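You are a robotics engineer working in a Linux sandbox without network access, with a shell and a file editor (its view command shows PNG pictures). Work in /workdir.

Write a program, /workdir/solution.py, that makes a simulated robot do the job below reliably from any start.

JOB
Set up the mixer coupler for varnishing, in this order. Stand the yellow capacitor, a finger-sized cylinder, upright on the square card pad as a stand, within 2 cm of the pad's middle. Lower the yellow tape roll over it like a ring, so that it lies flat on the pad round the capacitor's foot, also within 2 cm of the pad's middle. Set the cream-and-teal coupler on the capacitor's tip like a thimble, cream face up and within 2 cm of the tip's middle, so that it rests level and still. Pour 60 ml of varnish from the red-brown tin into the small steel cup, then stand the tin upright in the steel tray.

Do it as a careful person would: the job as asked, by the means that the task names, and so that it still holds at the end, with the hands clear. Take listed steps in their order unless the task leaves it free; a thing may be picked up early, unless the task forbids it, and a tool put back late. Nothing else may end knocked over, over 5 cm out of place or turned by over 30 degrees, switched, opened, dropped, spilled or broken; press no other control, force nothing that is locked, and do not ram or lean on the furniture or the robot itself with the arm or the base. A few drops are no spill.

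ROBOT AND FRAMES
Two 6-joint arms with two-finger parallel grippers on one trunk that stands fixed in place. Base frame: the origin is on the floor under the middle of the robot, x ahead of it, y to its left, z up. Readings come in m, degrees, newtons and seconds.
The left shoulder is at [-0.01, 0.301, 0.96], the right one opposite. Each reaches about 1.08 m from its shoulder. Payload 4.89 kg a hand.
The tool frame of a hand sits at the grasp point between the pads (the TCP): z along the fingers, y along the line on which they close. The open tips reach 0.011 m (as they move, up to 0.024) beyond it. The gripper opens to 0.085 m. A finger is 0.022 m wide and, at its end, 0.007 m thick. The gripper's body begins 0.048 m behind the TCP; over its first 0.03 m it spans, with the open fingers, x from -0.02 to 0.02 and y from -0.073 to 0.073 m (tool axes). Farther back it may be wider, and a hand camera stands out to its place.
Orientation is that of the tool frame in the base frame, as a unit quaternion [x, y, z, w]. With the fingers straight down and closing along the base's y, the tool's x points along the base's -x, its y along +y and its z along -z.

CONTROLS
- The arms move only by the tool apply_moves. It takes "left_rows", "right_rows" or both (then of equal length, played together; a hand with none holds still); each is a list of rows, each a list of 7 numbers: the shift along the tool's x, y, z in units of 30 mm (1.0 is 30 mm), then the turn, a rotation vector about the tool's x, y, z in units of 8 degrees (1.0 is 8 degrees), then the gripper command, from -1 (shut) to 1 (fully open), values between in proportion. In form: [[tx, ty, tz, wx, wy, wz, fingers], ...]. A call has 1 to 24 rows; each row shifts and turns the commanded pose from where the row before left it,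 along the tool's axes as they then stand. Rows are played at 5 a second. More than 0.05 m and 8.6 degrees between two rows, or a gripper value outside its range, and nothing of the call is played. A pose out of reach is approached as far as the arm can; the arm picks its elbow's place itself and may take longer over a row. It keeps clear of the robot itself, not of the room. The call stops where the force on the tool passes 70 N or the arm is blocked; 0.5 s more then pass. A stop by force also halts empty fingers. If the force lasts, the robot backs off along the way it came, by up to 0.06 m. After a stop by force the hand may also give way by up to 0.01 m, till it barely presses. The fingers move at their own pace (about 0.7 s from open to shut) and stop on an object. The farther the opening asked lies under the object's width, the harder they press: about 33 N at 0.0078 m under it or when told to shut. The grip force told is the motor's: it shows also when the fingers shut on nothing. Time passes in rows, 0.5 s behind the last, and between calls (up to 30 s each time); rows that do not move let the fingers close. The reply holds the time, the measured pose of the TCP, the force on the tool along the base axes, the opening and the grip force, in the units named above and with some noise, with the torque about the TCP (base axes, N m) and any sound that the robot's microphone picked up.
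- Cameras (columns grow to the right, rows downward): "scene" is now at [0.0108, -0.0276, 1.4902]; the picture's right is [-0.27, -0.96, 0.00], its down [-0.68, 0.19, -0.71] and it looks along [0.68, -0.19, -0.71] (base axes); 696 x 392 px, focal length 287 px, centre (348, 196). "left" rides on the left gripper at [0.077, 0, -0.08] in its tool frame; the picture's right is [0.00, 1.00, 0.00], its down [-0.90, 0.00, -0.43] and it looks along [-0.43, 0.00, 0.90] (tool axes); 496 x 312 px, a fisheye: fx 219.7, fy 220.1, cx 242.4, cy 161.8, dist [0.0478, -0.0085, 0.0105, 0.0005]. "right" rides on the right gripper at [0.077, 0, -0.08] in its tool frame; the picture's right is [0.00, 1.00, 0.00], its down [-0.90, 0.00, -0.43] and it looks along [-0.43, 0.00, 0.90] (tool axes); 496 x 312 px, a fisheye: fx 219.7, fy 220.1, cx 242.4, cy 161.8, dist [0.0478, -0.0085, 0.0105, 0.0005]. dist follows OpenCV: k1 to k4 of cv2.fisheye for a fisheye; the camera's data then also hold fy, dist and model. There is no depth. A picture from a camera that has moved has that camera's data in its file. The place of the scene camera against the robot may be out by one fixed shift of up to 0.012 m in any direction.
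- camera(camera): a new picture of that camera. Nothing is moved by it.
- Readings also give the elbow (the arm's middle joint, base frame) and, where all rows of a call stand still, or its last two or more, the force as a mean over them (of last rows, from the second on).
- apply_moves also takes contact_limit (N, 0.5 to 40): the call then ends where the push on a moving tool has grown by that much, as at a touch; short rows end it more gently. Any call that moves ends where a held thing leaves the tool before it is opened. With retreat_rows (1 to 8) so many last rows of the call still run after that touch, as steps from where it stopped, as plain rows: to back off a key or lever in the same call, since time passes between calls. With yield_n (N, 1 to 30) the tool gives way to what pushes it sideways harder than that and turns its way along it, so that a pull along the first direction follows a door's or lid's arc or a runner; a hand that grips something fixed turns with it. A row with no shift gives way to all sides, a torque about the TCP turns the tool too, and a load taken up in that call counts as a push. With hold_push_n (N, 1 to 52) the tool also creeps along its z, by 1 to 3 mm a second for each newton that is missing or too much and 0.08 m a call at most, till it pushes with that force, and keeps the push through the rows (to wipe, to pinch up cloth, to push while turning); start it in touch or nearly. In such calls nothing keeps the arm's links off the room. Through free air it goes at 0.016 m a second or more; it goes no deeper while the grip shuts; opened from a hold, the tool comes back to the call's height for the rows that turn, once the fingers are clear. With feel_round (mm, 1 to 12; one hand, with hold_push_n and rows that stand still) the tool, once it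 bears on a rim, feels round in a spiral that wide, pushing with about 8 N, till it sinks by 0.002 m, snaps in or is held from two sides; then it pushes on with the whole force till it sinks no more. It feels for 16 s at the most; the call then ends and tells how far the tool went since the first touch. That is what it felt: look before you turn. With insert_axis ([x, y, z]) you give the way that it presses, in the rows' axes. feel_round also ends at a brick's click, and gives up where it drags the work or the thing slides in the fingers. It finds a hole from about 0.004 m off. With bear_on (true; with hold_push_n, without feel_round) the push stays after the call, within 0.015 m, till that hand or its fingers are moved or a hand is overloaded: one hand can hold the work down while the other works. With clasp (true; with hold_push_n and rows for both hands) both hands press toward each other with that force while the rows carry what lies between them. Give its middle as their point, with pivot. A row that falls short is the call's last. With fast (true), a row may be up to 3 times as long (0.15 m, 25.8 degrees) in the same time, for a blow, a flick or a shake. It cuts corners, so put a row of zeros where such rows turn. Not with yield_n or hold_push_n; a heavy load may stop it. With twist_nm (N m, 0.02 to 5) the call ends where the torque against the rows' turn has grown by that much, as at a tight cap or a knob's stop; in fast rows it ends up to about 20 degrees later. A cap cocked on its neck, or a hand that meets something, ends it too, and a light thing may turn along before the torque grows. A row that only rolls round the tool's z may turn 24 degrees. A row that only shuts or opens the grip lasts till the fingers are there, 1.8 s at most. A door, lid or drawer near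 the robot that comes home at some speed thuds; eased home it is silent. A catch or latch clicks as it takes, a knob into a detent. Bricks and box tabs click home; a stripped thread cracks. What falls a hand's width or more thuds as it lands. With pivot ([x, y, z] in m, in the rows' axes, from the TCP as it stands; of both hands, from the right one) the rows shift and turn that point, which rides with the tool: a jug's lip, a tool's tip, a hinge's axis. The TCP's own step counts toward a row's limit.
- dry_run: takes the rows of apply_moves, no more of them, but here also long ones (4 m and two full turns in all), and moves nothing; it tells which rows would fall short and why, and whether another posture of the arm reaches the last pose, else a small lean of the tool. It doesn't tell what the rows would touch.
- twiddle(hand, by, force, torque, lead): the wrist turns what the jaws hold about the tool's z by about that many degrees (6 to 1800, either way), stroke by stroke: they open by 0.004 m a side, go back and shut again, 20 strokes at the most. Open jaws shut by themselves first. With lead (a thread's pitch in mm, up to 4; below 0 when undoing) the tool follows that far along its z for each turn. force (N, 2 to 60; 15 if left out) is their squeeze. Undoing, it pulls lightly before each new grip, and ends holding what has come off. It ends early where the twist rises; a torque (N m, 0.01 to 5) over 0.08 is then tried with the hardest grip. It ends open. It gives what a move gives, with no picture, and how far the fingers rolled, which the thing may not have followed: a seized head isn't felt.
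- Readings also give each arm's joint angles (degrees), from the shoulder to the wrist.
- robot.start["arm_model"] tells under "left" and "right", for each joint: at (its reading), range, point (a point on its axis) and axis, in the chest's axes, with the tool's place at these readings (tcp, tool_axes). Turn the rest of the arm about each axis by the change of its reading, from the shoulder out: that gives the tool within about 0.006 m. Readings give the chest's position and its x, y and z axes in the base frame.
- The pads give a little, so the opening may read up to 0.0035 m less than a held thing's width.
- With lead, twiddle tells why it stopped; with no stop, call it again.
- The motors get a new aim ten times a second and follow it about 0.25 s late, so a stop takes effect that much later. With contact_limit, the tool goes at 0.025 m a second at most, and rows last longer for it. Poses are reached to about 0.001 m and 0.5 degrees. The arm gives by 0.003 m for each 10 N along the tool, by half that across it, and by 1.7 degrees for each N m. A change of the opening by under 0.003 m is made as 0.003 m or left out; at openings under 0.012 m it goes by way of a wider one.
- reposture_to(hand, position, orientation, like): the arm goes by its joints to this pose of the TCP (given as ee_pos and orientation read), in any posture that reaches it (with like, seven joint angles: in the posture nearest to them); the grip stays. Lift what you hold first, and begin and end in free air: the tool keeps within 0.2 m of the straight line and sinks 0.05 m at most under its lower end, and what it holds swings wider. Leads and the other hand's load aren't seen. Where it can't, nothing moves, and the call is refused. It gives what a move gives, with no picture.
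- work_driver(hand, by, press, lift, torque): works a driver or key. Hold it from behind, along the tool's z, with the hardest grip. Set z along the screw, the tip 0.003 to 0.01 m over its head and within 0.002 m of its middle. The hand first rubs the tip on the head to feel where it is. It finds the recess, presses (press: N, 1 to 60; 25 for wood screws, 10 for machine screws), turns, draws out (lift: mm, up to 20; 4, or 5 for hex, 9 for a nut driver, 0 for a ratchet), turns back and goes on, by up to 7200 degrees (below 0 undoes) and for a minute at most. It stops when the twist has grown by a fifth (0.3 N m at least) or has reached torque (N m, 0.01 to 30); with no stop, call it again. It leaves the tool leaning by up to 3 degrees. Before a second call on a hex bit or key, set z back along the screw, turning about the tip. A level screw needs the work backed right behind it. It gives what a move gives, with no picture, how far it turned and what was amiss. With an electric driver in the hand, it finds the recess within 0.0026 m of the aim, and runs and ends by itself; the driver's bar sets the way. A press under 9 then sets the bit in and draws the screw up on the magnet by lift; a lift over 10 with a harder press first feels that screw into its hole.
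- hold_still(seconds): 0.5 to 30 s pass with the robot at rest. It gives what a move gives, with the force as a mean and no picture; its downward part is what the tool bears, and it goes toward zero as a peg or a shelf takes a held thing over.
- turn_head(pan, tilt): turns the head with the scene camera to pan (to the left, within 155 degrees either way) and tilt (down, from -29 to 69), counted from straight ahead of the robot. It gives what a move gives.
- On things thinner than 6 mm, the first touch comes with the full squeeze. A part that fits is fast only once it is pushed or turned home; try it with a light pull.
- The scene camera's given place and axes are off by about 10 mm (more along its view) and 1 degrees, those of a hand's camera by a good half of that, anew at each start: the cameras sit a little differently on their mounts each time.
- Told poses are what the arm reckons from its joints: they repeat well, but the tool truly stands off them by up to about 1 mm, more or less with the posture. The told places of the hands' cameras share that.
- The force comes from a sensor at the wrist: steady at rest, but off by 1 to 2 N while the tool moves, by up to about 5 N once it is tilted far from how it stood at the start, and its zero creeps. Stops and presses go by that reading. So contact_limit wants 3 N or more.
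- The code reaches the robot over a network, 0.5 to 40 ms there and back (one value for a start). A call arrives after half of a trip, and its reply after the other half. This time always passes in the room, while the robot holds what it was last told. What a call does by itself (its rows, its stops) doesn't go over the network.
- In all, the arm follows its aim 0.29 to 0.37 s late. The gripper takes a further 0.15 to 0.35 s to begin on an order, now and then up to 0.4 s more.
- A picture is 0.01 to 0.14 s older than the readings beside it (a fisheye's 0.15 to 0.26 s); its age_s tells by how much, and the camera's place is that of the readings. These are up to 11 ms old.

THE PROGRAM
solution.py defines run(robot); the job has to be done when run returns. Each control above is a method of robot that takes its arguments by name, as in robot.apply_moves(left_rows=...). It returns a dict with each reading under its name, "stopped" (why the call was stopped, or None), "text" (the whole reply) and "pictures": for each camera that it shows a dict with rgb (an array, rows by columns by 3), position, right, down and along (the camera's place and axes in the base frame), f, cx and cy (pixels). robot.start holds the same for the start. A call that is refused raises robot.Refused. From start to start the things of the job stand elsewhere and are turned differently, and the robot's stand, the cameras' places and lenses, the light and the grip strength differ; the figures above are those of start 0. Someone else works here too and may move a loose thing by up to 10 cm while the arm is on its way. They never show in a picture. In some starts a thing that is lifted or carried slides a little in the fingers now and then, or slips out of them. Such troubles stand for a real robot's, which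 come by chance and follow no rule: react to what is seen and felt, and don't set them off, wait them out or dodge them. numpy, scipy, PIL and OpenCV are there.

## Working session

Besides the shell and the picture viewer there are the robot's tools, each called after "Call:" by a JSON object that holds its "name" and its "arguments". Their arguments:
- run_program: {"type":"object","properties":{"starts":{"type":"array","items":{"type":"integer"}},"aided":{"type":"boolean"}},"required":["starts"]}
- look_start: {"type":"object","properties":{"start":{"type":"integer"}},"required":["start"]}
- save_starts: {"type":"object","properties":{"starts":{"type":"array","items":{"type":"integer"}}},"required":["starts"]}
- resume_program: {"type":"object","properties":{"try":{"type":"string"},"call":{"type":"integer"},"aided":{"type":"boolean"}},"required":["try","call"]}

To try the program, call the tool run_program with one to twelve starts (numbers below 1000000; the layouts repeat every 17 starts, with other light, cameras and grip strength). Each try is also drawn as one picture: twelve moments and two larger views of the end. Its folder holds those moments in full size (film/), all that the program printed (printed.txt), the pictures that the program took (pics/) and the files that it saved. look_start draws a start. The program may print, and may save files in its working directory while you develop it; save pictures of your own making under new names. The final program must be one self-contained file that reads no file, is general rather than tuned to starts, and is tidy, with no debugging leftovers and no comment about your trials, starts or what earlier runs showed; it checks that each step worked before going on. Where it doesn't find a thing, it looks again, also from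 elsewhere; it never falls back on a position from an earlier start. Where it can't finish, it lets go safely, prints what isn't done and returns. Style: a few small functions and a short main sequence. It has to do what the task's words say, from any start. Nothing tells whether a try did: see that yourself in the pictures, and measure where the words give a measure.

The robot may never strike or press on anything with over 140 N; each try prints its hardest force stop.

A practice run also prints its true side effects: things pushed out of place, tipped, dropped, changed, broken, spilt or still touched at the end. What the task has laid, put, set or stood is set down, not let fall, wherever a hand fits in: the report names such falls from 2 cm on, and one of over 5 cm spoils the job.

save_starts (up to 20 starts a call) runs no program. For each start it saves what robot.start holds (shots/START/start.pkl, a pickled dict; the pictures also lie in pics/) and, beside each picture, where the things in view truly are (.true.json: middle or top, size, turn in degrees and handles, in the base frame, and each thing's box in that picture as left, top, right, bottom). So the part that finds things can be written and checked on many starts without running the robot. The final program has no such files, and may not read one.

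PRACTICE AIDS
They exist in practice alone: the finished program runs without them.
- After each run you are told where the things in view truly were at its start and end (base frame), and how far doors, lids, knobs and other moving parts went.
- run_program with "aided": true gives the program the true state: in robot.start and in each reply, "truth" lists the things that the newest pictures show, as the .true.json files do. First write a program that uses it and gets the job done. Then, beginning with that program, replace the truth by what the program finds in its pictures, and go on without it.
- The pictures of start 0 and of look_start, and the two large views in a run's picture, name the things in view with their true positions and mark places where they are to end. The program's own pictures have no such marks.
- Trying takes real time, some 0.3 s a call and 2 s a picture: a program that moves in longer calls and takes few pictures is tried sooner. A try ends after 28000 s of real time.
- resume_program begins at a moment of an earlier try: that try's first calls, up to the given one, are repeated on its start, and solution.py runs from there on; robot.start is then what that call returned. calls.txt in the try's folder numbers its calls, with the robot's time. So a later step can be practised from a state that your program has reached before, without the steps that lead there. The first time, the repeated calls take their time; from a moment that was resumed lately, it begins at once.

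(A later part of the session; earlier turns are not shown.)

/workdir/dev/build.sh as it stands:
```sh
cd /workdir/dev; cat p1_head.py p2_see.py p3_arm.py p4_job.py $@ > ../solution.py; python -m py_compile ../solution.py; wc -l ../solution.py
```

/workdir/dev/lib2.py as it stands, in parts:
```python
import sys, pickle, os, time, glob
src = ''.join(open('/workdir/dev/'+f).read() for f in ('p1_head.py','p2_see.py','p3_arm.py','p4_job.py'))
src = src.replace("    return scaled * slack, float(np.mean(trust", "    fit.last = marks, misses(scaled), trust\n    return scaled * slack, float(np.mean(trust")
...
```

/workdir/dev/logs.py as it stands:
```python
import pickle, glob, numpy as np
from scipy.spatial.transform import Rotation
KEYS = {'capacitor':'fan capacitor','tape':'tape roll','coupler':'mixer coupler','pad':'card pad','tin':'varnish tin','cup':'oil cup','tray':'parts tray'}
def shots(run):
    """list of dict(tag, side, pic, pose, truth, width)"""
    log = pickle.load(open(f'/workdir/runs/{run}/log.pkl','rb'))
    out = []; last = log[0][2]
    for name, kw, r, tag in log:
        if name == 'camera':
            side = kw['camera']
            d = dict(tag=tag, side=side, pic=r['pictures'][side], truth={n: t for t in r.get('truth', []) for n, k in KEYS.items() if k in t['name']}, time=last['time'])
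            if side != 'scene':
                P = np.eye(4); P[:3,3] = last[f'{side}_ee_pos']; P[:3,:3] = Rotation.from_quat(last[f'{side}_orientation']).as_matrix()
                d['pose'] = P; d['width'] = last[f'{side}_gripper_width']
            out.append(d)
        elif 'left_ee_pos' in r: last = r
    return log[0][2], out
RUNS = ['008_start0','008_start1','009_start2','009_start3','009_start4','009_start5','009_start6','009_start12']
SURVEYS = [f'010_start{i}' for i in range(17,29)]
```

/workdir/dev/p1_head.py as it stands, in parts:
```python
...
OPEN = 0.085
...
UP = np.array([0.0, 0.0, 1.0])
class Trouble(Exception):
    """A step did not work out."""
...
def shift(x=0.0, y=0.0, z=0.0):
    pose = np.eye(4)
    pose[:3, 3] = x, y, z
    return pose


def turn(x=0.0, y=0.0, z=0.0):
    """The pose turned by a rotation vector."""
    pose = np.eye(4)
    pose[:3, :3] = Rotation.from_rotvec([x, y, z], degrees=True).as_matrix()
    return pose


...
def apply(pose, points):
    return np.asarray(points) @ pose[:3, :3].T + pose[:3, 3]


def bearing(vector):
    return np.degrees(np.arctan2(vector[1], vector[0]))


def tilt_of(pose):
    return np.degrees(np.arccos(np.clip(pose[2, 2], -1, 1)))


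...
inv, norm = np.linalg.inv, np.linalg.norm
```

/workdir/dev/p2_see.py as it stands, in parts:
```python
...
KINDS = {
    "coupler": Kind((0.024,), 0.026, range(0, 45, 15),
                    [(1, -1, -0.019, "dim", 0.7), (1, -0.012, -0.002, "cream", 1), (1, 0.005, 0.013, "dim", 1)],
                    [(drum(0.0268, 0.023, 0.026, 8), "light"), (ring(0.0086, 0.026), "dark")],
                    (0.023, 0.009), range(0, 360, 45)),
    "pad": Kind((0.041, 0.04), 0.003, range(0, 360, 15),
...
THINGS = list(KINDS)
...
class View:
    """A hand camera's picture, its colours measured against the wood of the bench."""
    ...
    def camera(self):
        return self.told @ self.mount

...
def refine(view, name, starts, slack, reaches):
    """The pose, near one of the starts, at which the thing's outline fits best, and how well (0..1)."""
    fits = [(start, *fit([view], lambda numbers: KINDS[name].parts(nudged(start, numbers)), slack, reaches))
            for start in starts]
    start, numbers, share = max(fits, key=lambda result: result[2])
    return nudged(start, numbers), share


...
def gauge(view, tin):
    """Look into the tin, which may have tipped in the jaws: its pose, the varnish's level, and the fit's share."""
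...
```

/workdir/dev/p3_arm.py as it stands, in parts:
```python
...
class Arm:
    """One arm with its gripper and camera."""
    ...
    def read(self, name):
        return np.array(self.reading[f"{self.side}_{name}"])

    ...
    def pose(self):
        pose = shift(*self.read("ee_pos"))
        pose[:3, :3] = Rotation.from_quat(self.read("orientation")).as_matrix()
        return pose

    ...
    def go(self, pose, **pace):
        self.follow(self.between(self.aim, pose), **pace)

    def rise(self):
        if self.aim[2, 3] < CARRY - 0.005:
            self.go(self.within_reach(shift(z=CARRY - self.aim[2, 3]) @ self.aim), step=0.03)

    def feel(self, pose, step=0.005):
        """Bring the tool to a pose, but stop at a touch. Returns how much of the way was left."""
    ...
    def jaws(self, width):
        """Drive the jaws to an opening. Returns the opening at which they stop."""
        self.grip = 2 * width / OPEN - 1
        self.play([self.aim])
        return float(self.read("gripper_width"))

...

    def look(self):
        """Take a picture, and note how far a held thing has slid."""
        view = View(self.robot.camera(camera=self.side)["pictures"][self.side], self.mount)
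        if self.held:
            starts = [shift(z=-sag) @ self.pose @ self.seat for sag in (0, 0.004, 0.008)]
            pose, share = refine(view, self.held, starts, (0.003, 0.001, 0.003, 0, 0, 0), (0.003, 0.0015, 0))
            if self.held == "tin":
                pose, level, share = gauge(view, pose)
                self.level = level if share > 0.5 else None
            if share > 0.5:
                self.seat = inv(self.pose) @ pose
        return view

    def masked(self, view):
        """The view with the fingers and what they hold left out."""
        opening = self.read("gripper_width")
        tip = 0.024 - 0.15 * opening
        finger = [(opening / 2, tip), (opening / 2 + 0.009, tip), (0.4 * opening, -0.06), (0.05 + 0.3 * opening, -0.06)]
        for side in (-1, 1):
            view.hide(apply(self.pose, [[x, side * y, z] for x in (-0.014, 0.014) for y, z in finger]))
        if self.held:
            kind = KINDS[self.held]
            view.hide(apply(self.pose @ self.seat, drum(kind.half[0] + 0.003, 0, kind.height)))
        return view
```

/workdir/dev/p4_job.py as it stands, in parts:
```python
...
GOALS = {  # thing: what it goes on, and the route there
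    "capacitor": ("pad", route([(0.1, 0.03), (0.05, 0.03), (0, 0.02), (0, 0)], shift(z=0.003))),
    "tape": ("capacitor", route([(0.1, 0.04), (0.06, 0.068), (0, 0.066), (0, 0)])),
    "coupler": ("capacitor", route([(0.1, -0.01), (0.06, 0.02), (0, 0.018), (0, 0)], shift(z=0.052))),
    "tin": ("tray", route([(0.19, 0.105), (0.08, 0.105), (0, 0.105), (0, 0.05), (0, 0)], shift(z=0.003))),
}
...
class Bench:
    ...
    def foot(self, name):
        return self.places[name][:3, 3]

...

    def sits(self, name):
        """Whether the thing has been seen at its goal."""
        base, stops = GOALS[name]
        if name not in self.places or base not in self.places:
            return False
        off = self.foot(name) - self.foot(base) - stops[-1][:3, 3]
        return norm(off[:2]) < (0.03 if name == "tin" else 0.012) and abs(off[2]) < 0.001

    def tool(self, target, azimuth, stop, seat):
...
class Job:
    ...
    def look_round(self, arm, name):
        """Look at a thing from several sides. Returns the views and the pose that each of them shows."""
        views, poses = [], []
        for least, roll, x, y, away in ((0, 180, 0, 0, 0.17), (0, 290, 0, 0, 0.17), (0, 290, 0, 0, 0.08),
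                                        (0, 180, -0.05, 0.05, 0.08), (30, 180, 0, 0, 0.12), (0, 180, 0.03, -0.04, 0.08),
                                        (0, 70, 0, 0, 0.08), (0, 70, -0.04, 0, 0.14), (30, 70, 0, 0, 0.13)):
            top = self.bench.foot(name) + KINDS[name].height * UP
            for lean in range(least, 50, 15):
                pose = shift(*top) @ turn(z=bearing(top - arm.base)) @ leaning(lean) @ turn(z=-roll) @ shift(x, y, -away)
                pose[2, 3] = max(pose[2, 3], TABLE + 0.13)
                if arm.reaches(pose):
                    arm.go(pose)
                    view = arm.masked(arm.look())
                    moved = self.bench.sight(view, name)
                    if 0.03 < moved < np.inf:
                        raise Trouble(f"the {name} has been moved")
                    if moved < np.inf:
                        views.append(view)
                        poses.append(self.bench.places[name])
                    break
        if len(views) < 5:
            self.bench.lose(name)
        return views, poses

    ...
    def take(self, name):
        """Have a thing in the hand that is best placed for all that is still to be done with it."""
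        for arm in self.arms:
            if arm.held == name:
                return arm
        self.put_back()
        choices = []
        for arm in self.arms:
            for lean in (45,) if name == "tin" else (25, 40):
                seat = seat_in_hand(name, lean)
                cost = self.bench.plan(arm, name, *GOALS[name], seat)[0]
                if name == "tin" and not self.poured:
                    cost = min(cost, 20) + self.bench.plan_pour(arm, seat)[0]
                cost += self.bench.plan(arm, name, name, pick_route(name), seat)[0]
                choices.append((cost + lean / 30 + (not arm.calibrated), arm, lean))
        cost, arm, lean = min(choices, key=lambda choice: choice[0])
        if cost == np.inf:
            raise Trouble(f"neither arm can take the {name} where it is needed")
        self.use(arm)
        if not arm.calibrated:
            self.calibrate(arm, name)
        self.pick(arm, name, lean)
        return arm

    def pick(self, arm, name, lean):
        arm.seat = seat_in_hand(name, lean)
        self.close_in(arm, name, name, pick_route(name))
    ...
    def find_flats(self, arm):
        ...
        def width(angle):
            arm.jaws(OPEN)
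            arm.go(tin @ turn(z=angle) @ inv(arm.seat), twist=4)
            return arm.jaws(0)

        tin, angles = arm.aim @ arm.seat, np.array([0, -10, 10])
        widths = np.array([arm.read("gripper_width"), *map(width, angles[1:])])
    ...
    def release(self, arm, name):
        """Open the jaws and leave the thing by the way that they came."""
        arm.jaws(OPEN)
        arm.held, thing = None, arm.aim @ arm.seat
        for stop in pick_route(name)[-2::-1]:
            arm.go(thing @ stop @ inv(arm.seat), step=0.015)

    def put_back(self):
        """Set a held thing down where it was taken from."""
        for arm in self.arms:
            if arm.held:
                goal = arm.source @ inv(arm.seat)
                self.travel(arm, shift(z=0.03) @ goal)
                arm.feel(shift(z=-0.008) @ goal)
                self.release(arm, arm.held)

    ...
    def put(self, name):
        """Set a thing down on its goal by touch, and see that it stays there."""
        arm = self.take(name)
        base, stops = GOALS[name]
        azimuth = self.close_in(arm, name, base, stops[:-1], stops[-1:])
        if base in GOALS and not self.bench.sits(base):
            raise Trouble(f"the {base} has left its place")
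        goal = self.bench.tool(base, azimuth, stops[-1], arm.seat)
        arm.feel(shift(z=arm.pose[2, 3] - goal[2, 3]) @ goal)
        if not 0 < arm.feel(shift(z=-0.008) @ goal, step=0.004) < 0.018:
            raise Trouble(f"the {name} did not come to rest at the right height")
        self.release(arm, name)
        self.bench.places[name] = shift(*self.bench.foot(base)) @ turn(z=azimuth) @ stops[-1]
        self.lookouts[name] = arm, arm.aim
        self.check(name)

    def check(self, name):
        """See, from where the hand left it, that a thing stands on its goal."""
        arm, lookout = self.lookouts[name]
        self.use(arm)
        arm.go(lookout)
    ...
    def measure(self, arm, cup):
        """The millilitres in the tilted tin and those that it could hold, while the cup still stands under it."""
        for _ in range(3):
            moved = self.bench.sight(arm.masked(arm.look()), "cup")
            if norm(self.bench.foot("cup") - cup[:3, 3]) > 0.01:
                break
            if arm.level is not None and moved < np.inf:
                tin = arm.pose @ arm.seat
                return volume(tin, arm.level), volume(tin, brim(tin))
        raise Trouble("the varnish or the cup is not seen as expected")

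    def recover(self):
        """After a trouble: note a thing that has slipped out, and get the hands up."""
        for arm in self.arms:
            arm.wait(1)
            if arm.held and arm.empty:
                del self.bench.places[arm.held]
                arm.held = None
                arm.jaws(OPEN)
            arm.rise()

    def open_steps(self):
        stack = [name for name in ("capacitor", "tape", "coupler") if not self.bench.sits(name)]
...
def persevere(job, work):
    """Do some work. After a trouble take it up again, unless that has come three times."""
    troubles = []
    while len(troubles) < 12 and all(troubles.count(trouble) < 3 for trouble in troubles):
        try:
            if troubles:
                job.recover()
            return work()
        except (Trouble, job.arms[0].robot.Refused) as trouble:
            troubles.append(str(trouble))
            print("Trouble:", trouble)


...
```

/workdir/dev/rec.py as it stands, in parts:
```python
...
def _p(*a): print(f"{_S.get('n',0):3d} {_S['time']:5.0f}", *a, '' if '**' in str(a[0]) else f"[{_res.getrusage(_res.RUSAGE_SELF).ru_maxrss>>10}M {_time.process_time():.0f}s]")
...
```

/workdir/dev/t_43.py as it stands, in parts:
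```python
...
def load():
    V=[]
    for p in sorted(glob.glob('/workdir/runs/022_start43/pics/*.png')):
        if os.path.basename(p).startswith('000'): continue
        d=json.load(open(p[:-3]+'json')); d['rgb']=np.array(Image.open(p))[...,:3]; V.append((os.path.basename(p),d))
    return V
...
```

```bash
cd /workdir/dev; cat ../runs/02[123]_*/out.txt | grep gauge | awk '{print $8}' | sort -n | uniq -c | head -20; grep -c gauge ../runs/023_start43/out.txt; grep -n "share 0.[0-4]" ../runs/02[12]_*/out.txt | grep gauge | head; cut -c1-170 ../runs/022_start46/out.txt | sed -n '26,140p' | grep -v "look_round\|gauge"
```

```text
      2 0.27
      1 0.28
      3 0.29
      3 0.30
      3 0.31
      4 0.32
      2 0.33
      1 0.35
      1 0.36
      1 0.59
      1 0.62
      1 0.63
      1 0.64
      2 0.66
      2 0.67
      4 0.68
      5 0.69
      4 0.70
      3 0.71
      7 0.72
40
 88   156 sight close_in:capacitor:capacitor<p capacitor moved 65.0 share 0.00 err [-1, 0, 0] tilt 0 
 89   157 plan right capacitor capacitor [  1.1 410. ]
 91   159 sight seek:capacitor<close_in:capaci capacitor moved 1.3 share 1.00 err [0, 0, 0] tilt 0 
 93   163 sight close_in:capacitor:capacitor<p capacitor moved 1.3 share 0.77 err [-1, 0, 0] tilt 0 
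 95   165 sight close_in:capacitor:capacitor<p capacitor moved 0.8 share 0.89 err [0, -1, 0] tilt 0 
 97   167 sight close_in:capacitor:capacitor<p capacitor moved 0.1 share 0.98 err [-1, -1, 0] tilt 0 
 98   169 width 26.9
 98   169 plan right capacitor pad [  1. 150.]
103   178 sight seek:pad<close_in:pad:capacito pad moved 8.9 share 0.88 err [0, 1, 0] tilt 0 hand 0.69 err [0, -4, -7] tilt 7
105   182 sight close_in:pad:capacitor<put:cap pad moved 0.7 share 0.98 err [-1, 1, 0] tilt 0 hand 0.67 err [1, -3, -8] tilt 7
106   183 ** STOP stopped in row 3 (right hand): the held thing left the tool; the commanded pose is now the measured one
Trouble: the capacitor slipped out
132   221 locate capacitor 10 0.27 err [230, 171, 12] tilt 90
132   221 locate lying capacitor 10 0.93 err [-2, -2, -1] tilt 90
150   258 plan right lying capacitor lying capacitor [   0.4 -133. ]
154   268 sight seek:lying capacitor<close_in: lying capacitor moved 0.8 share 0.97 err [-2, -1, -1] tilt 90 
156   272 sight close_in:lying capacitor:lying lying capacitor moved 0.2 share 1.00 err [-2, -1, -1] tilt 90 
158   274 sight close_in:lying capacitor:lying lying capacitor moved 0.6 share 0.98 err [-2, 0, -1] tilt 90 
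160   276 sight close_in:lying capacitor:lying lying capacitor moved 1.2 share 0.97 err [-1, 1, -1] tilt 90 
161   278 ** MOVED pad [-4.  6.  0.] tilt 0
161   278 width 26.9
166   289 touch, left 19.7
170   295 ** tumbled lying capacitor 0
192   329 locate capacitor 10 0.86 err [-2, -2, 0] tilt 0
192   329 plan right capacitor capacitor [1.0e-01 5.1e+02]
194   336 sight seek:capacitor<close_in:capaci capacitor moved 2.2 share 1.00 err [-1, 0, 0] tilt 0 
196   339 sight close_in:capacitor:capacitor<p capacitor moved 0.2 share 0.92 err [0, 0, 0] tilt 0 
198   341 sight close_in:capacitor:capacitor<p capacitor moved 0.7 share 0.98 err [0, 0, 0] tilt 0 
200   344 sight close_in:capacitor:capacitor<p capacitor moved 0.0 share 1.00 err [0, 0, 0] tilt 0 
201   345 width 26.9
201   345 plan right capacitor pad [  0.3 170. ]
205   350 sight seek:pad<close_in:pad:capacito pad moved 6.2 share 0.92 err [0, 1, 0] tilt 0 hand 0.98 err [0, 1, -2] tilt 0
207   353 sight close_in:pad:capacitor<put:cap pad moved 0.2 share 0.89 err [0, 1, 0] tilt 0 hand 1.00 err [1, 1, -2] tilt 0
209   356 sight close_in:pad:capacitor<put:cap pad moved 1.8 share 1.00 err [-2, 1, 0] tilt 0 hand 0.94 err [0, 0, -2] tilt 0
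211   359 touch, left 6.5
217   366 sight seek:capacitor<check:capacitor capacitor moved 1.7 share 1.00 err [0, 0, 0] tilt 0 
218   366 sight check:capacitor<put:capacitor pad moved 1.2 share 1.00 err [-1, 0, 0] tilt 0 
218   366 plan right tape tape [  1.4 410. ]
221   374 locate tape 1 0.91 err [-1, 0, 0] tilt 0
221   374 sight seek:tape<close_in:tape:tape tape moved 16.7 share 0.11 err [-1, 0, 0] tilt 0 
221   374 plan right tape tape [  1.4 410. ]
223   375 sight seek:tape<close_in:tape:tape tape moved 0.6 share 1.00 err [-1, 1, 0] tilt 0 
225   378 sight close_in:tape:tape<pick:tape tape moved 1.1 share 1.00 err [-1, 0, 0] tilt 0 
227   381 sight close_in:tape:tape<pick:tape tape moved 0.3 share 1.00 err [-1, 0, 0] tilt 0 
229   383 sight close_in:tape:tape<pick:tape tape moved 0.7 share 1.00 err [-1, -1, 0] tilt 0 
230   385 width 52.9
230   385 plan right tape capacitor [  1.5 120. ]
234   393 sight seek:capacitor<close_in:capaci capacitor moved 0.5 share 0.76 err [0, 1, 0] tilt 0 hand 1.00 err [0, 0, 0] tilt 0
236   395 sight close_in:capacitor:tape<put:ta capacitor moved 0.8 share 0.67 err [0, 0, 0] tilt 0 hand 1.00 err [0, 0, 0] tilt 0
238   399 sight close_in:capacitor:tape<put:ta capacitor moved nan share 0.00 err [0, 0, 0] tilt 0 hand 1.00 err [0, 0, 0] tilt 0
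240   404 touch, left 7.3
246   411 sight seek:tape<check:tape tape moved 2.0 share 0.99 err [-1, 0, 0] tilt 0 
247   411 sight check:tape<put:tape capacitor moved 0.3 share 1.00 err [0, 0, 0] tilt 0 
247   411 plan right coupler coupler [  0.  479.7]
249   414 sight seek:coupler<close_in:coupler: coupler moved 2.0 share 1.00 err [-1, 0, 0] tilt 0 
251   417 sight close_in:coupler:coupler<pick: coupler moved 0.3 share 1.00 err [-1, 0, 0] tilt 0 
253   419 sight close_in:coupler:coupler<pick: coupler moved 1.1 share 1.00 err [0, -1, 0] tilt 0 
255   421 sight close_in:coupler:coupler<pick: coupler moved 0.2 share 1.00 err [0, -1, 0] tilt 0 
256   424 width 48.4
256   424 plan right coupler capacitor [  0.7 270. ]
261   436 sight seek:capacitor<close_in:capaci capacitor moved 1.5 share 0.78 err [-1, 1, 0] tilt 0 hand 0.97 err [-2, 2, -4] tilt 7
263   439 sight close_in:capacitor:coupler<put capacitor moved 0.9 share 0.83 err [-1, 0, 0] tilt 0 hand 0.92 err [-2, 2, -4] tilt 7
265   442 sight close_in:capacitor:coupler<put capacitor moved nan share 0.00 err [-1, 0, 0] tilt 0 hand 0.88 err [-1, 3, -5] tilt 7
267   445 touch, left 5.0
273   453 sight seek:coupler<check:coupler coupler moved 1.9 share 1.00 err [-1, 0, 0] tilt 0 
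273   453 plan right tin tin [1.e-01 3.e+02]
275   456 sight seek:tin<close_in:tin:tin tin moved 9.2 share 0.92 err [-1, 0, 0] tilt 0 
277   460 sight close_in:tin:tin<pick:tin tin moved 0.6 share 0.91 err [-1, 0, 0] tilt 0 
279   464 sight close_in:tin:tin<pick:tin tin moved 0.5 share 0.97 err [-2, 0, 0] tilt 0 
281   466 sight close_in:tin:tin<pick:tin tin moved 1.7 share 0.79 err [-2, 0, 0] tilt 0 
282   468 width 83.7
285   472 width 83.7
288   478 width 81.2
291   482 width 81.2
291   482 plan right tin cup [  0.9 130. ]
296   495 sight seek:cup<close_in:cup:tin cup moved 8.8 share 0.72 err [0, 0, -1] tilt 0 hand 0.81 err [1, 0, -2] tilt 0
298   499 sight close_in:cup:tin<pour cup moved 1.0 share 1.00 err [-1, 0, -1] tilt 0 hand 0.74 err [1, -1, -2] tilt 1
300   502 sight close_in:cup:tin<pour cup moved nan share 0.00 err [-1, 0, -1] tilt 0 hand 0.75 err [1, 0, -2] tilt 0
306   514 sight measure<pour cup moved 1.5 share 0.95 err [0, -1, -1] tilt 0 hand 0.76 err [1, -1, -1] tilt 27
309   518 sight measure<pour cup moved 0.6 share 1.00 err [0, -1, -1] tilt 0 hand 0.78 err [1, -1, -2] tilt 30
312   522 sight measure<pour cup moved 0.2 share 1.00 err [0, -1, -1] tilt 0 hand 0.81 err [0, -1, -1] tilt 33
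315   526 sight measure<pour cup moved 0.1 share 1.00 err [0, -1, -1] tilt 0 hand 0.84 err [1, -1, -2] tilt 36
318   530 sight measure<pour cup moved 0.2 share 0.98 err [0, -1, -1] tilt 0 hand 0.85 err [1, 0, -1] tilt 39
321   534 sight measure<pour cup moved 0.2 share 1.00 err [0, -1, -1] tilt 0 hand 0.85 err [0, 0, -2] tilt 43
324   538 sight measure<pour cup moved 0.2 share 1.00 err [0, -1, -1] tilt 0 hand 0.87 err [0, 0, -1] tilt 45
327   542 sight measure<pour cup moved 3.1 share 0.49 err [2, -3, -1] tilt 0 hand 0.84 err [1, 0, -2] tilt 49
330   546 sight measure<pour cup moved 0.9 share 0.61 err [1, -2, -1] tilt 0 hand 0.84 err [0, 0, -1] tilt 52
333   550 sight measure<pour cup moved 2.1 share 0.88 err [0, -1, -1] tilt 0 hand 0.86 err [0, -1, -2] tilt 54
336   554 sight measure<pour cup moved 0.6 share 0.86 err [0, -1, -1] tilt 0 hand 0.84 err [1, -1, -2] tilt 57
339   558 sight measure<pour cup moved 0.2 share 0.90 err [0, 0, -1] tilt 0 hand 0.84 err [1, -1, -2] tilt 60
```

```bash
cd /workdir/dev; cat > t_slide2.py <<'E'
from lib2 import *
n=0;holds=0
for p in sorted(glob.glob('/workdir/runs/0[12]*/log.pkl')):
    run=p.split('/')[-2]
    if run<'015': continue
    try: log=pickle.load(open(p,'rb'))
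    except Exception: continue
    last=log[0][2]; ref={}
    for i,(name,kw,r,tag) in enumerate(log):
        if 'dev' not in r: continue
        if 'left_ee_pos' in r: last=r
        for side,(mount,held,seat) in r['dev']['arms'].items():
            if not held or held not in THINGS: ref.pop(side,None); continue
            t=[t for t in r.get('truth',[]) if KEYS[held] in t['name']]
            if not t: continue
            t=t[0]; a=Arm.__new__(Arm); a.side,a.reading=side,last
            if side not in ref: ref[side]=[seat.copy(),np.zeros(3),0]; holds+=1
            nom=a.pose@ref[side][0]
            off=(np.array(t['centre'])-apply(nom,KINDS[held].height/2*UP))@nom[:3,:3]*1000; tilt=t['tilt']-tilt_of(nom)
            if name=='camera' and (norm(off-ref[side][1])>3.5 or abs(tilt-ref[side][2])>3):
                print(run,i,held,tag[:14],np.round(off,1),'tilt %.0f'%tilt,'w %.1f'%(1000*a.read('gripper_width')),{k:v for k,v in t.items() if k in('up','axis')}); ref[side][1:]=off,tilt
print(holds)
E
python t_slide2.py
```

```text
016_start29 221 tin seek:cup<close [ 3.5 -0.4 -5.1] tilt -0 w 80.0 {}
016_start29 270 tin seek:tray<clos [  7.1   0.3 -10.2] tilt 2 w 80.0 {}
016_start29 272 tin close_in:tray: [  6.7   0.3 -10.1] tilt -4 w 80.0 {}
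016_start30 163 tin close_in:cup:t [ 0.4 -0.8 -5. ] tilt 4 w 80.1 {}
016_start30 165 tin close_in:cup:t [ 0.1 -0.3 -5.1] tilt -4 w 80.1 {}
016_start30 225 tin seek:tray<clos [ 1.2 -0.5 -8.2] tilt 2 w 80.1 {}
016_start30 227 tin close_in:tray: [ 1.4 -0.3 -8.4] tilt -8 w 80.1 {}
016_start31 155 tin seek:cup<close [ 1.4  0.5 -3.2] tilt 2 w 80.0 {}
016_start31 157 tin close_in:cup:t [ 1.8 -0.  -3.2] tilt -2 w 80.0 {}
016_start33 52 capacitor seek:pad<close [-0.3 -0.1 -4. ] tilt -0 w 26.3 {}
016_start37 218 tin seek:tray<clos [ 1.4  1.  -3.4] tilt 3 w 79.9 {}
016_start37 220 tin seek:tray<clos [ 1.2  0.4 -3.6] tilt -7 w 79.9 {}
016_start38 166 tin measure<pour [-0.2 -0.5 -2. ] tilt -3 w 80.0 {}
016_start38 211 tin close_in:tray: [ 0.4  0.1 -2. ] tilt 1 w 80.0 {}
016_start38 215 tin close_in:tray: [ 0.5  0.5 -3.4] tilt -3 w 80.0 {}
020_start1 157 capacitor seek:pad<close [1.3 0.3 0.5] tilt 180 w 26.6 {}
020_start12 459 coupler seek:capacitor [ 1.3  0.2 -4.4] tilt 3 w 48.0 {}
021_start29 171 tin close_in:cup:t [ 3.4  0.  -1.2] tilt 0 w 80.0 {}
021_start29 179 tin measure<pour [ 3.9  0.1 -3.8] tilt -3 w 80.0 {}
021_start31 107 coupler close_in:capac [ 3.6  0.6 -0.9] tilt 3 w 48.1 {}
021_start31 191 tin measure<pour [ 0.2  0.  -2.1] tilt -3 w 80.0 {}
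021_start31 214 tin seek:tray<clos [ 1.9  0.2 -3.9] tilt 1 w 80.0 {}
021_start31 216 tin close_in:tray: [ 1.1  0.2 -3.1] tilt -7 w 80.0 {}
021_start32 227 tin seek:tray<clos [-0.4 -0.2 -4.8] tilt 7 w 80.0 {}
021_start32 229 tin close_in:tray: [-0.2  0.5 -4.4] tilt -7 w 80.0 {}
021_start32 231 tin close_in:tray: [-0.1  0.  -5. ] tilt -1 w 80.0 {}
021_start33 184 coupler close_in:capac [ 1.1  1.2 -5. ] tilt 3 w 47.9 {}
021_start33 235 tin seek:cup<close [-0.3 -0.1 -3.9] tilt 3 w 79.9 {}
021_start33 239 tin close_in:cup:t [-0.2  0.4 -3.1] tilt -1 w 79.9 {}
021_start33 294 tin close_in:tray: [-0.1  0.3 -3.5] tilt 3 w 79.9 {}
021_start37 207 tin measure<pour [3.3 1.  0.8] tilt -0 w 79.9 {}
021_start38 210 tin seek:cup<close [ 1.2  0.2 -3.9] tilt 3 w 80.0 {}
021_start38 212 tin close_in:cup:t [ 1.6 -0.1 -3.6] tilt -1 w 80.0 {}
021_start38 266 tin close_in:tray: [ 1.3 -0.4 -5.3] tilt -5 w 80.0 {}
022_start41 228 tin seek:tray<clos [ 4.8  0.2 -4.2] tilt 7 w 80.1 {}
022_start41 230 tin close_in:tray: [ 4.3 -0.5 -4.5] tilt -3 w 80.1 {}
022_start41 232 tin close_in:tray: [ 4.5  0.1 -4.5] tilt -8 w 80.1 {}
022_start44 171 tin seek:cup<close [-0.5  0.5 -2.6] tilt 4 w 79.9 {}
022_start44 173 tin close_in:cup:t [-1.   0.  -2.5] tilt -5 w 79.9 {}
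022_start44 220 tin seek:tray<clos [-0.1  0.8 -6.7] tilt 1 w 79.9 {}
022_start44 222 tin close_in:tray: [ 0.3 -0.4 -8. ] tilt -11 w 79.9 {}
022_start46 103 capacitor seek:pad<close [ -6.7  -3.6 -29.6] tilt 7 w 26.0 {}
022_start46 261 coupler seek:capacitor [  1.1   1.3 -13.7] tilt 7 w 47.9 {}
022_start46 296 tin seek:cup<close [ 4.2 -0.2 -0.9] tilt -0 w 81.2 {}
022_start46 359 tin close_in:tray: [  6.2   0.1 -10. ] tilt -1 w 80.1 {}
022_start49 176 tin measure<pour [ 3.3 -0.2  1.3] tilt 0 w 80.1 {}
022_start52 108 coupler close_in:capac [-0.1  0.5 -5.6] tilt 3 w 48.0 {}
022_start52 165 tin close_in:cup:t [ 1.  -0.4 -4.7] tilt 1 w 79.9 {}
022_start52 171 tin measure<pour [ 1.3  0.3 -4.9] tilt -4 w 79.9 {}
022_start52 223 tin close_in:tray: [ 0.7 -0.4 -4.9] tilt 1 w 79.9 {}
023_start43 213 tin seek:cup<close [  3.1  -0.2 -30.7] tilt -0 w 79.9 {}
023_start43 236 tin seek:cup<close [  5.3   0.1 -31. ] tilt 4 w 79.9 {}
023_start43 244 tin seek:cup<close [  2.7   0.2 -31.1] tilt -0 w 79.9 {}
023_start43 337 tin close_in:cup:t [-1.1 -0.2 -3.4] tilt -3 w 79.9 {}
197
```

```bash
cd /workdir/dev; python - <<'E'
s=open('p3_arm.py').read()
a=s.index("    def look(self):"); b=s.index("    def masked(self")
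s=s[:a]+'''    def look(self):
        """Take a picture, and note how far a held thing has slid; one that is not seen in place hangs low."""
        view = View(self.robot.camera(camera=self.side)["pictures"][self.side], self.mount)
        if self.held:
            starts = [shift(z=-sag) @ self.pose @ self.seat for sag in (0, 0.004, 0.008)]
            pose, share = refine(view, self.held, starts, (0.003, 0.001, 0.003, 0, 0, 0), (0.003, 0.0015, 0))
            if self.held == "tin":
                pose, self.level, share = gauge(view, pose)
            self.seat = inv(self.pose) @ (pose if share > 0.5 else shift(z=-0.03) @ starts[0])
            height, depth = KINDS[self.held].hold
            if norm(apply(self.seat, height * UP) - depth * UP) > 0.012:
                raise Trouble(f"the {self.held} has slid in the jaws")
        return view

'''+s[b:]
open('p3_arm.py','w').write(s)
s=open('p4_job.py').read()
s=s.replace('''        self.pick(arm, name, lean)
        return arm
''','''        self.pick(arm, name, lean)
        arm.go(shift(z=0.03) @ arm.aim, step=0.02)
        arm.look()
        return arm
''')
s=s.replace('''                arm.feel(shift(z=-0.008) @ goal)
                self.release(arm, arm.held)''','''                arm.feel(shift(z=-0.04) @ goal)
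                self.release(arm, arm.held)''')
s=s.replace("if arm.level is not None and moved < np.inf:","if moved < np.inf:").replace('"the varnish or the cup is not seen as expected"','"the cup is no longer seen under the tin"')
s=s.replace('''        """After a trouble: note a thing that has slipped out, and get the hands up."""''','''        """After a trouble: note a thing that has slipped out, put back one that is held, and get the hands up."""''')
s=s.replace('''                arm.jaws(OPEN)
            arm.rise()
''','''                arm.jaws(OPEN)
        self.put_back()
        for arm in self.arms:
            arm.rise()
''')
s=s.replace("unless that has come three times","unless that has come four times").replace("troubles.count(trouble) < 3","troubles.count(trouble) < 4")
open('p4_job.py','w').write(s)
E
grep -n "put_back" p4_job.py; cat tipx.py slipx.py
```

```text
187:            self.put_back()
256:                self.put_back()
278:        self.put_back()
328:    def put_back(self):
342:        self.put_back()
443:        self.put_back()
452:        self.put_back()


_take, _upset = Job.take, []
def _tip(job, arm, name):
    job.pick(arm, name, 50)
    arm.seat = seat_in_hand(name, -30)
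    goal = job.bench.tool(name, job.bench.plan(arm, name, name, pick_route(name), arm.seat)[1], np.eye(4), arm.seat)
    job.travel(arm, shift(z=0.04) @ goal); arm.feel(shift(z=-0.025) @ goal); job.release(arm, name); arm.look()
    _p('** upset', _S['truth'][name.split()[-1]]['tilt'])
def _tipping(job, name):
    if name in ('capacitor', 'coupler') and name not in _upset:
        _upset.append(name)
        arm = job.arms[1]; job.use(arm)
        if not arm.calibrated: job.calibrate(arm, name)
        _tip(job, arm, name)
        if name == 'coupler' and int(arm.base[1]*1e4) % 2:
            del job.bench.places[name]; job.survey(); name = 'lying coupler'
            job.bench.places[name] = job.bench.places[name] @ turn(z=180)
            k = KINDS[name]; edges = k.edges; k.edges = [(apply(turn(z=180), c), t) for c, t in edges]
            try: _tip(job, arm, name)
            finally: k.edges = edges
        job.bench.lose(name)
    return _take(job, name)
Job.take = _tipping
_steps = Job.open_steps
Job.open_steps = lambda job: [s for s in _steps(job) if s not in ('varnish', 'tin')]


def _job_run(robot):
    start = _pickle.load(open('/workdir/runs/016_start34/log.pkl', 'rb'))[0][2]
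    robot.start = {**start, **robot.hold_still(seconds=0.5)}
    job = Job(robot); _S['job'] = job; arm = job.arms[1]
    def show(k):
        t = [t for t in arm.reading['truth'] if 'capacitor' in t['name']]
        print('D', k, arm.reading['time'], arm.read('ee_pos'), arm.read('gripper_width'), arm.read('grip_force'), t and (t[0]['centre'], t[0]['tilt']))
    arm.jaws(0); show('shut'); arm.jaws(arm.read('gripper_width') - 0.004); show('eased')
    try:
        arm.go(shift(z=0.03) @ arm.aim, step=0.02); show('up')
        for k in range(4): arm.go(shift(0.04, 0.015) @ arm.aim, step=0.02); show('on')
    except Trouble as t: print('T', t)
    show('end'); arm.wait(2); show('rest')
```

```bash
cd /workdir/dev; python - <<'E'
s=open('p3_arm.py').read()
s=s.replace('''                pose, self.level, share = gauge(view, pose)
''','''                gauged = gauge(view, pose)
                pose, self.level, share = gauged if gauged[2] > 0.5 else (pose, None, share)
''')
open('p3_arm.py','w').write(s)
s=open('p4_job.py').read()
s=s.replace('''            if moved < np.inf:
                tin = arm''','''            if arm.level is not None and moved < np.inf:
                tin = arm''').replace('"the cup is no longer seen under the tin"','"the varnish or the cup is not seen as expected"')
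open('p4_job.py','w').write(s)
E
cat > slidex.py <<'E'


_pick, _slid = Job.pick, []
def _sliding(job, arm, name, lean):
    _pick(job, arm, name, lean)
    if name in THINGS and name not in _slid:
        _slid.append(name)
        arm.held = None; arm.jaws(OPEN)
        arm.go(shift(z={'capacitor': .026, 'tape': .013, 'coupler': .015, 'tin': .028}[name]) @ arm.aim, step=0.01)
        arm.jaws(0); arm.held = name; _p('** regripped high', name)
Job.pick = _sliding
E
sh build.sh rec.py slidex.py
```

```text
1154 ../solution.py
```

Call:
{"name": "run_program", "arguments": {"starts": [43,46,2,12], "aided": true}}

```text
start 43: the program ran to its end; ended at 565 s after 379 calls; force stops 0; side effects: none; picture: runs/024_start43/film.png
truly, at the start (base frame, m): 2.25 microfarad fan capacitor middle [0.83, -0.567, 0.786], turned -99.0 degrees; corrugated card pad middle [0.764, -0.267, 0.761], turned 82.0 degrees; insulating tape roll middle [0.676, -0.547, 0.769], turned -78.0 degrees; mixer coupler middle [0.603, -0.533, 0.773], turned 5.0 degrees; varnish tin middle [0.699, 0.091, 0.792], turned -171.0 degrees; steel oil cup middle [0.575, 0.082, 0.783], turned 173.0 degrees; steel parts tray middle [0.682, 0.338, 0.777], turned -121.0 degrees
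truly, at the end (base frame, m): 2.25 microfarad fan capacitor middle [0.764, -0.266, 0.789], turned 170.0 degrees; corrugated card pad middle [0.764, -0.267, 0.761], turned 82.0 degrees; insulating tape roll middle [0.763, -0.265, 0.772], turned -170.0 degrees; mixer coupler middle [0.763, -0.264, 0.828], turned 3.0 degrees; varnish tin middle [0.682, 0.34, 0.796], turned -162.0 degrees; steel oil cup middle [0.575, 0.082, 0.783], turned 173.0 degrees; steel parts tray middle [0.682, 0.338, 0.777], turned -121.0 degrees
truly, parts that move: stator shaft slides from 0 (shut) to 10 (open) mm: 0 at the start, 0 to 0 on the way, 0 at the end; blue motor shaft turns from 0 (shut) to 360 (open) degrees: -0 at the start, -0 to -0 on the way, -0 at the end; sound bar power key slides from 0 (shut) to 2 (open) mm: -0 at the start, -0 to -0 on the way, -0 at the end
 45    77 ** MOVED capacitor [-59.  17.   0.] tilt 0 
 62    98 ** regripped high capacitor 
 66   103 ** STOP stopped in row 10 (right hand): the held thing left the tool; the commanded pose is now the measured one 
Trouble: the right arm was stopped: stopped in row 10 (right hand): the held thing left the tool; the commanded pose is now the measured one
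133   204 ** MOVED tape [18. 11.  1.] tilt 2 
133   204 ** regripped high tape 
Trouble: the tape has slid in the jaws
138   210 ** MOVED tape [-16. -18. -28.] tilt 0 
201   304 ** regripped high coupler 
Trouble: the coupler has slid in the jaws
261   391 ** regripped high tin 
Trouble: the tin has slid in the jaws
Done.

start 46: the program ran to its end; ended at 630 s after 402 calls; force stops 0; side effects: none; picture: runs/024_start46/film.png
truly, at the start (base frame, m): 2.25 microfarad fan capacitor middle [0.864, -0.34, 0.786], turned -148.0 degrees; corrugated card pad middle [0.704, -0.274, 0.761], turned 31.0 degrees; insulating tape roll middle [0.948, -0.537, 0.769], turned 105.0 degrees; mixer coupler middle [0.679, -0.113, 0.773], turned 51.0 degrees; varnish tin middle [0.844, -0.072, 0.792], turned -9.0 degrees; steel oil cup middle [0.685, -0.021, 0.783], turned -60.0 degrees; steel parts tray middle [0.83, 0.294, 0.777], turned -45.0 degrees
truly, at the end (base frame, m): 2.25 microfarad fan capacitor middle [0.703, -0.273, 0.789], turned -68.0 degrees; corrugated card pad middle [0.704, -0.274, 0.761], turned 31.0 degrees; insulating tape roll middle [0.702, -0.271, 0.772], turned 172.0 degrees; mixer coupler middle [0.703, -0.273, 0.828], turned -157.0 degrees; varnish tin middle [0.831, 0.296, 0.796], turned 96.0 degrees; steel oil cup middle [0.685, -0.021, 0.783], turned -60.0 degrees; steel parts tray middle [0.83, 0.294, 0.777], turned -45.0 degrees
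truly, parts that move: stator shaft slides from 0 (shut) to 10 (open) mm: 0 at the start, 0 to 0 on the way, 0 at the end; blue motor shaft turns from 0 (shut) to 360 (open) degrees: -0 at the start, -0 to -0 on the way, -0 at the end; sound bar power key slides from 0 (shut) to 2 (open) mm: -0 at the start, -0 to -0 on the way, -0 at the end
 74   130 ** regripped high capacitor 
Trouble: the capacitor has slid in the jaws
129   208 ** MOVED tape [14. -6.  0.] tilt 0 
129   208 ** regripped high tape 
130   209 ** STOP stopped in row 3 (right hand): the held thing left the tool; the commanded pose is now the measured one 
Trouble: the right arm was stopped: stopped in row 3 (right hand): the held thing left the tool; the commanded pose is now the measured one
220   348 ** regripped high coupler 
Trouble: the coupler has slid in the jaws
281   438 ** regripped high tin 
Trouble: the tin has slid in the jaws
Done.

start 2: the program ran to its end; ended at 618 s after 391 calls; force stops 0; side effects: none; picture: runs/024_start2/film.png
truly, at the start (base frame, m): 2.25 microfarad fan capacitor middle [0.934, -0.253, 0.786], turned 109.0 degrees; corrugated card pad middle [0.728, 0.008, 0.761], turned 37.0 degrees; insulating tape roll middle [0.811, -0.246, 0.769], turned -1.0 degrees; mixer coupler middle [0.713, -0.168, 0.773], turned -82.0 degrees; varnish tin middle [0.98, 0.371, 0.792], turned 86.0 degrees; steel oil cup middle [0.732, 0.146, 0.783], turned 145.0 degrees; steel parts tray middle [0.797, 0.339, 0.777], turned 179.0 degrees
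truly, at the end (base frame, m): 2.25 microfarad fan capacitor middle [0.727, 0.011, 0.789], turned 175.0 degrees; corrugated card pad middle [0.728, 0.008, 0.761], turned 37.0 degrees; insulating tape roll middle [0.727, 0.01, 0.772], turned -5.0 degrees; mixer coupler middle [0.713, -0.168, 0.773], turned -82.0 degrees; varnish tin middle [0.98, 0.371, 0.792], turned 86.0 degrees; steel oil cup middle [0.732, 0.146, 0.783], turned 145.0 degrees; steel parts tray middle [0.797, 0.339, 0.777], turned 179.0 degrees
truly, parts that move: stator shaft slides from 0 (shut) to 10 (open) mm: 0 at the start, 0 to 0 on the way, 0 at the end; blue motor shaft turns from 0 (shut) to 360 (open) degrees: -0 at the start, -0 to -0 on the way, -0 at the end; sound bar power key slides from 0 (shut) to 2 (open) mm: -0 at the start, -0 to -0 on the way, -0 at the end
 52    90 ** regripped high capacitor 
Trouble: the capacitor has slid in the jaws
104   163 ** regripped high tape 
116   181 ** STOP stopped in row 13 (right hand): the held thing left the tool; the commanded pose is now the measured one 
Trouble: the tape slipped out
Trouble: not found: tape
Trouble: not found: tape
Trouble: not found: tape
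Trouble: not found: tape
Not done: tape, coupler, varnish, tin

start 12: the program ran to its end; ended at 594 s after 386 calls; force stops 0; side effects: none; picture: runs/024_start12/film.png
truly, at the start (base frame, m): 2.25 microfarad fan capacitor middle [0.864, -0.34, 0.786], turned -148.0 degrees; corrugated card pad middle [0.704, -0.274, 0.761], turned 31.0 degrees; insulating tape roll middle [0.948, -0.537, 0.769], turned 105.0 degrees; mixer coupler middle [0.679, -0.113, 0.773], turned 51.0 degrees; varnish tin middle [0.844, -0.072, 0.792], turned -9.0 degrees; steel oil cup middle [0.685, -0.021, 0.783], turned -60.0 degrees; steel parts tray middle [0.83, 0.294, 0.777], turned -45.0 degrees
truly, at the end (base frame, m): 2.25 microfarad fan capacitor middle [0.702, -0.273, 0.789], turned -68.0 degrees; corrugated card pad middle [0.704, -0.274, 0.761], turned 31.0 degrees; insulating tape roll middle [0.702, -0.273, 0.772], turned 173.0 degrees; mixer coupler middle [0.703, -0.275, 0.828], turned -158.0 degrees; varnish tin middle [0.833, 0.296, 0.796], turned 44.0 degrees; steel oil cup middle [0.685, -0.021, 0.783], turned -60.0 degrees; steel parts tray middle [0.83, 0.294, 0.777], turned -45.0 degrees
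truly, parts that move: stator shaft slides from 0 (shut) to 10 (open) mm: 0 at the start, 0 to 0 on the way, 0 at the end; blue motor shaft turns from 0 (shut) to 360 (open) degrees: -0 at the start, -0 to -0 on the way, -0 at the end; sound bar power key slides from 0 (shut) to 2 (open) mm: -0 at the start, -0 to -0 on the way, -0 at the end
 52    85 ** regripped high capacitor 
Trouble: the capacitor has slid in the jaws
105   157 ** MOVED tape [ 17. -10.   0.] tilt 0 
105   157 ** regripped high tape 
106   158 ** STOP stopped in row 3 (right hand): the held thing left the tool; the commanded pose is now the measured one 
Trouble: the right arm was stopped: stopped in row 3 (right hand): the held thing left the tool; the commanded pose is now the measured one
196   295 ** regripped high coupler 
Trouble: the coupler has slid in the jaws
277   417 ** regripped high tin 
Trouble: the tin has slid in the jaws
Done.
```

```bash
cd /workdir/dev; python - <<'E'
s=open('p3_arm.py').read()
s=s.replace("- depth * UP) > 0.012:","- depth * UP) > min(0.012, height / 2):")
open('p3_arm.py','w').write(s)
s=open('p4_job.py').read()
s=s.replace('''            raise Trouble(f"the {name} did not come to rest at the right height")
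        self.release(arm, name)
        self.bench.places[name] = shift(*self.bench.foot(base)) @ turn(z=azimuth) @ stops[-1]
''','''            raise Trouble(f"the {name} did not come to rest at the right height")
        self.leave(arm, name)

    def leave(self, arm, name):
        """Let go of a thing at its goal, and see that it stays there."""
        base, stops = GOALS[name]
        self.release(arm, name)
        azimuth = bearing((arm.aim @ arm.seat)[:3, 0])
        self.bench.places[name] = shift(*self.bench.foot(base)) @ turn(z=azimuth) @ stops[-1]
''')
s=s.replace('"""Set a thing down on its goal by touch, and see that it stays there."""','"""Set a thing down on its goal by touch."""')
s=s.replace('''            if arm.held and arm.empty:
                del self.bench.places[arm.held]
                arm.held = None
                arm.jaws(OPEN)
''','''            if arm.held and arm.empty:
                name, arm.held = arm.held, None
                arm.jaws(OPEN)
                del self.bench.places[name]
                if self.bench.over_goal(name, arm.aim @ arm.seat):
                    self.leave(arm, name)
''')
s=s.replace('''    def sits(self, name):
        """Whether the thing has been seen at its goal."""
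        base, stops = GOALS[name]
        if name not in self.places or base not in self.places:
            return False
        off = self.foot(name) - self.foot(base) - stops[-1][:3, 3]
        return norm(off[:2]) < (0.03 if name == "tin" else 0.012) and abs(off[2]) < 0.001
''','''    def over_goal(self, name, pose):
        """Whether the thing, at a pose, is on or above its goal."""
        base = GOALS[name][0] if name in GOALS else None
        return base in self.places and norm(pose[:2, 3] - self.foot(base)[:2]) < (0.03 if name == "tin" else 0.012)

    def sits(self, name):
        """Whether the thing has been seen at its goal."""
        base, stops = GOALS[name]
        return (name in self.places and self.over_goal(name, self.places[name])
                and abs(self.foot(name)[2] - self.foot(base)[2] - stops[-1][2, 3]) < 0.001)
''')
open('p4_job.py','w').write(s)
E
cat > t_seat2.py <<'E'
from lib2 import *
D={}
for p in sorted(glob.glob('/workdir/runs/02[0-3]*/log.pkl')):
    log=pickle.load(open(p,'rb')); run=p.split('/')[-2]
    for name,kw,r,tag in log:
        for side,(mount,held,seat) in r.get('dev',{}).get('arms',{}).items():
            if held in THINGS:
                h,d=KINDS[held].hold; D.setdefault(held,{}); D[held][run]=max(D[held].get(run,0),1000*norm(apply(seat,h*UP)-d*UP))
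for k in D: print(k,KINDS[k].hold[0]*500,np.round(sorted(D[k].values())[-14:],1))
E
python t_seat2.py; grep -v look_round ../runs/024_start2/out.txt | cut -c1-160 | sed -n '20,48p'
```

```text
capacitor 18.0 [ 1.4  1.4  1.5  1.6  1.9  2.2  2.2  2.3  2.3  2.4  2.4  2.5  3.7 38.2]
tape 6.25 [1.5 1.5 1.5 1.6 1.7 1.8 1.9 1.9 2.2 2.2 2.5 2.5 2.7 3.6]
coupler 11.5 [ 1.9  2.2  2.3  2.5  2.7  2.8  2.9  3.   3.   3.1  4.5  5.7  6.1 18.9]
tin 21.5 [ 3.4  3.4  3.6  3.9  4.2  4.2  4.7  5.1  5.2  5.6  6.   6.4  8.6 15. ]
 66   108 sight seek:capacitor<close_in:capaci capacitor moved 1.5 share 1.00 err [0, -2, 0] tilt 0 hand 0.97 err [-1, -3, -1] tilt 0 [201M 17s]
 68   111 sight close_in:capacitor:capacitor<p capacitor moved 0.4 share 0.80 err [-1, -2, 0] tilt 0  [201M 17s]
 70   114 sight close_in:capacitor:capacitor<p capacitor moved 0.6 share 0.95 err [0, -2, 0] tilt 0  [201M 17s]
 72   116 sight close_in:capacitor:capacitor<p capacitor moved 0.3 share 0.97 err [-1, -2, 0] tilt 0  [201M 17s]
 73   118 width 26.7 [201M 17s]
 75   119 plan right capacitor pad [  1.3 110. ] [201M 17s]
 79   126 sight seek:pad<close_in:pad:capacito pad moved 6.9 share 0.89 err [1, 0, 0] tilt 0 hand 0.97 err [1, -2, 1] tilt 0 [201M 18s]
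 81   129 sight close_in:pad:capacitor<put:cap pad moved 1.0 share 1.00 err [0, 0, 0] tilt 0 hand 0.97 err [0, -2, 1] tilt 0 [201M 18s]
 83   132 sight close_in:pad:capacitor<put:cap pad moved 0.5 share 0.91 err [0, -1, 0] tilt 0 hand 0.91 err [0, -2, 1] tilt 0 [201M 18s]
 85   135 touch, left 8.9 [201M 18s]
 91   143 sight seek:capacitor<check:capacitor capacitor moved 0.5 share 1.00 err [0, -2, 0] tilt 0  [201M 18s]
 92   143 sight check:capacitor<put:capacitor pad moved 0.9 share 1.00 err [0, 0, 0] tilt 0  [201M 18s]
 92   143 plan right tape tape [  0. 470.] [201M 19s]
 94   148 sight seek:tape<close_in:tape:tape tape moved 4.1 share 1.00 err [0, -2, 0] tilt 0  [201M 19s]
 96   151 sight close_in:tape:tape<pick:tape tape moved 0.3 share 1.00 err [0, -2, 0] tilt 0  [201M 19s]
 98   153 sight close_in:tape:tape<pick:tape tape moved 0.4 share 1.00 err [0, -2, 0] tilt 0  [201M 19s]
100   156 sight close_in:tape:tape<pick:tape tape moved 0.4 share 1.00 err [1, -3, 0] tilt 0  [201M 19s]
101   158 width 50.8 [201M 19s]
104   163 width 50.5 [201M 19s]
104   163 ** regripped high tape 
106   164 plan right tape capacitor [  0.8 110. ] [201M 19s]
110   171 sight seek:capacitor<close_in:capaci capacitor moved 0.8 share 0.90 err [0, -1, 0] tilt 0 hand 0.97 err [1, -2, 2] tilt 0 [201M 20s]
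112   174 sight close_in:capacitor:tape<put:ta capacitor moved 0.4 share 0.77 err [0, -1, 0] tilt 0 hand 0.97 err [0, -2, 2] tilt 0 [201M 20s]
114   177 sight close_in:capacitor:tape<put:ta capacitor moved nan share 0.00 err [0, -1, 0] tilt 0 hand 0.96 err [1, -2, 1] tilt 0 [201M 20s]
116   181 ** STOP stopped in row 13 (right hand): the held thing left the tool; the commanded pose is now the measured one 
Trouble: the tape slipped out
142   222 locate tape 10 0.12 err [262, 30, -3] tilt 0 [223M 23s]
164   255 locate tape 20 0.11 err [320, -702, -3] tilt 0 [272M 28s]
186   290 locate tape 30 0.11 err [320, -702, -3] tilt 0 [319M 34s]
```

```bash
cd /workdir/dev; cat > dropx.py <<'E'


_feel, _fell, _empty = Arm.feel, [], Arm.empty
def _falling(arm, pose, step=0.005):
    if step == 0.004 and arm.held not in _fell:
        _fell.append(arm.held)
        _feel(arm, shift(z=0.023) @ pose); arm.jaws(OPEN); arm.gone = True; _p('** let fall', arm.held)
        raise Trouble(f"the {arm.held} slipped out")
    return _feel(arm, pose, step)
Arm.feel = _falling
Arm.empty = property(lambda arm: arm.__dict__.pop('gone', False) or _empty.fget(arm))
E
sh build.sh rec.py dropx.py
```

```text
1165 ../solution.py
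```

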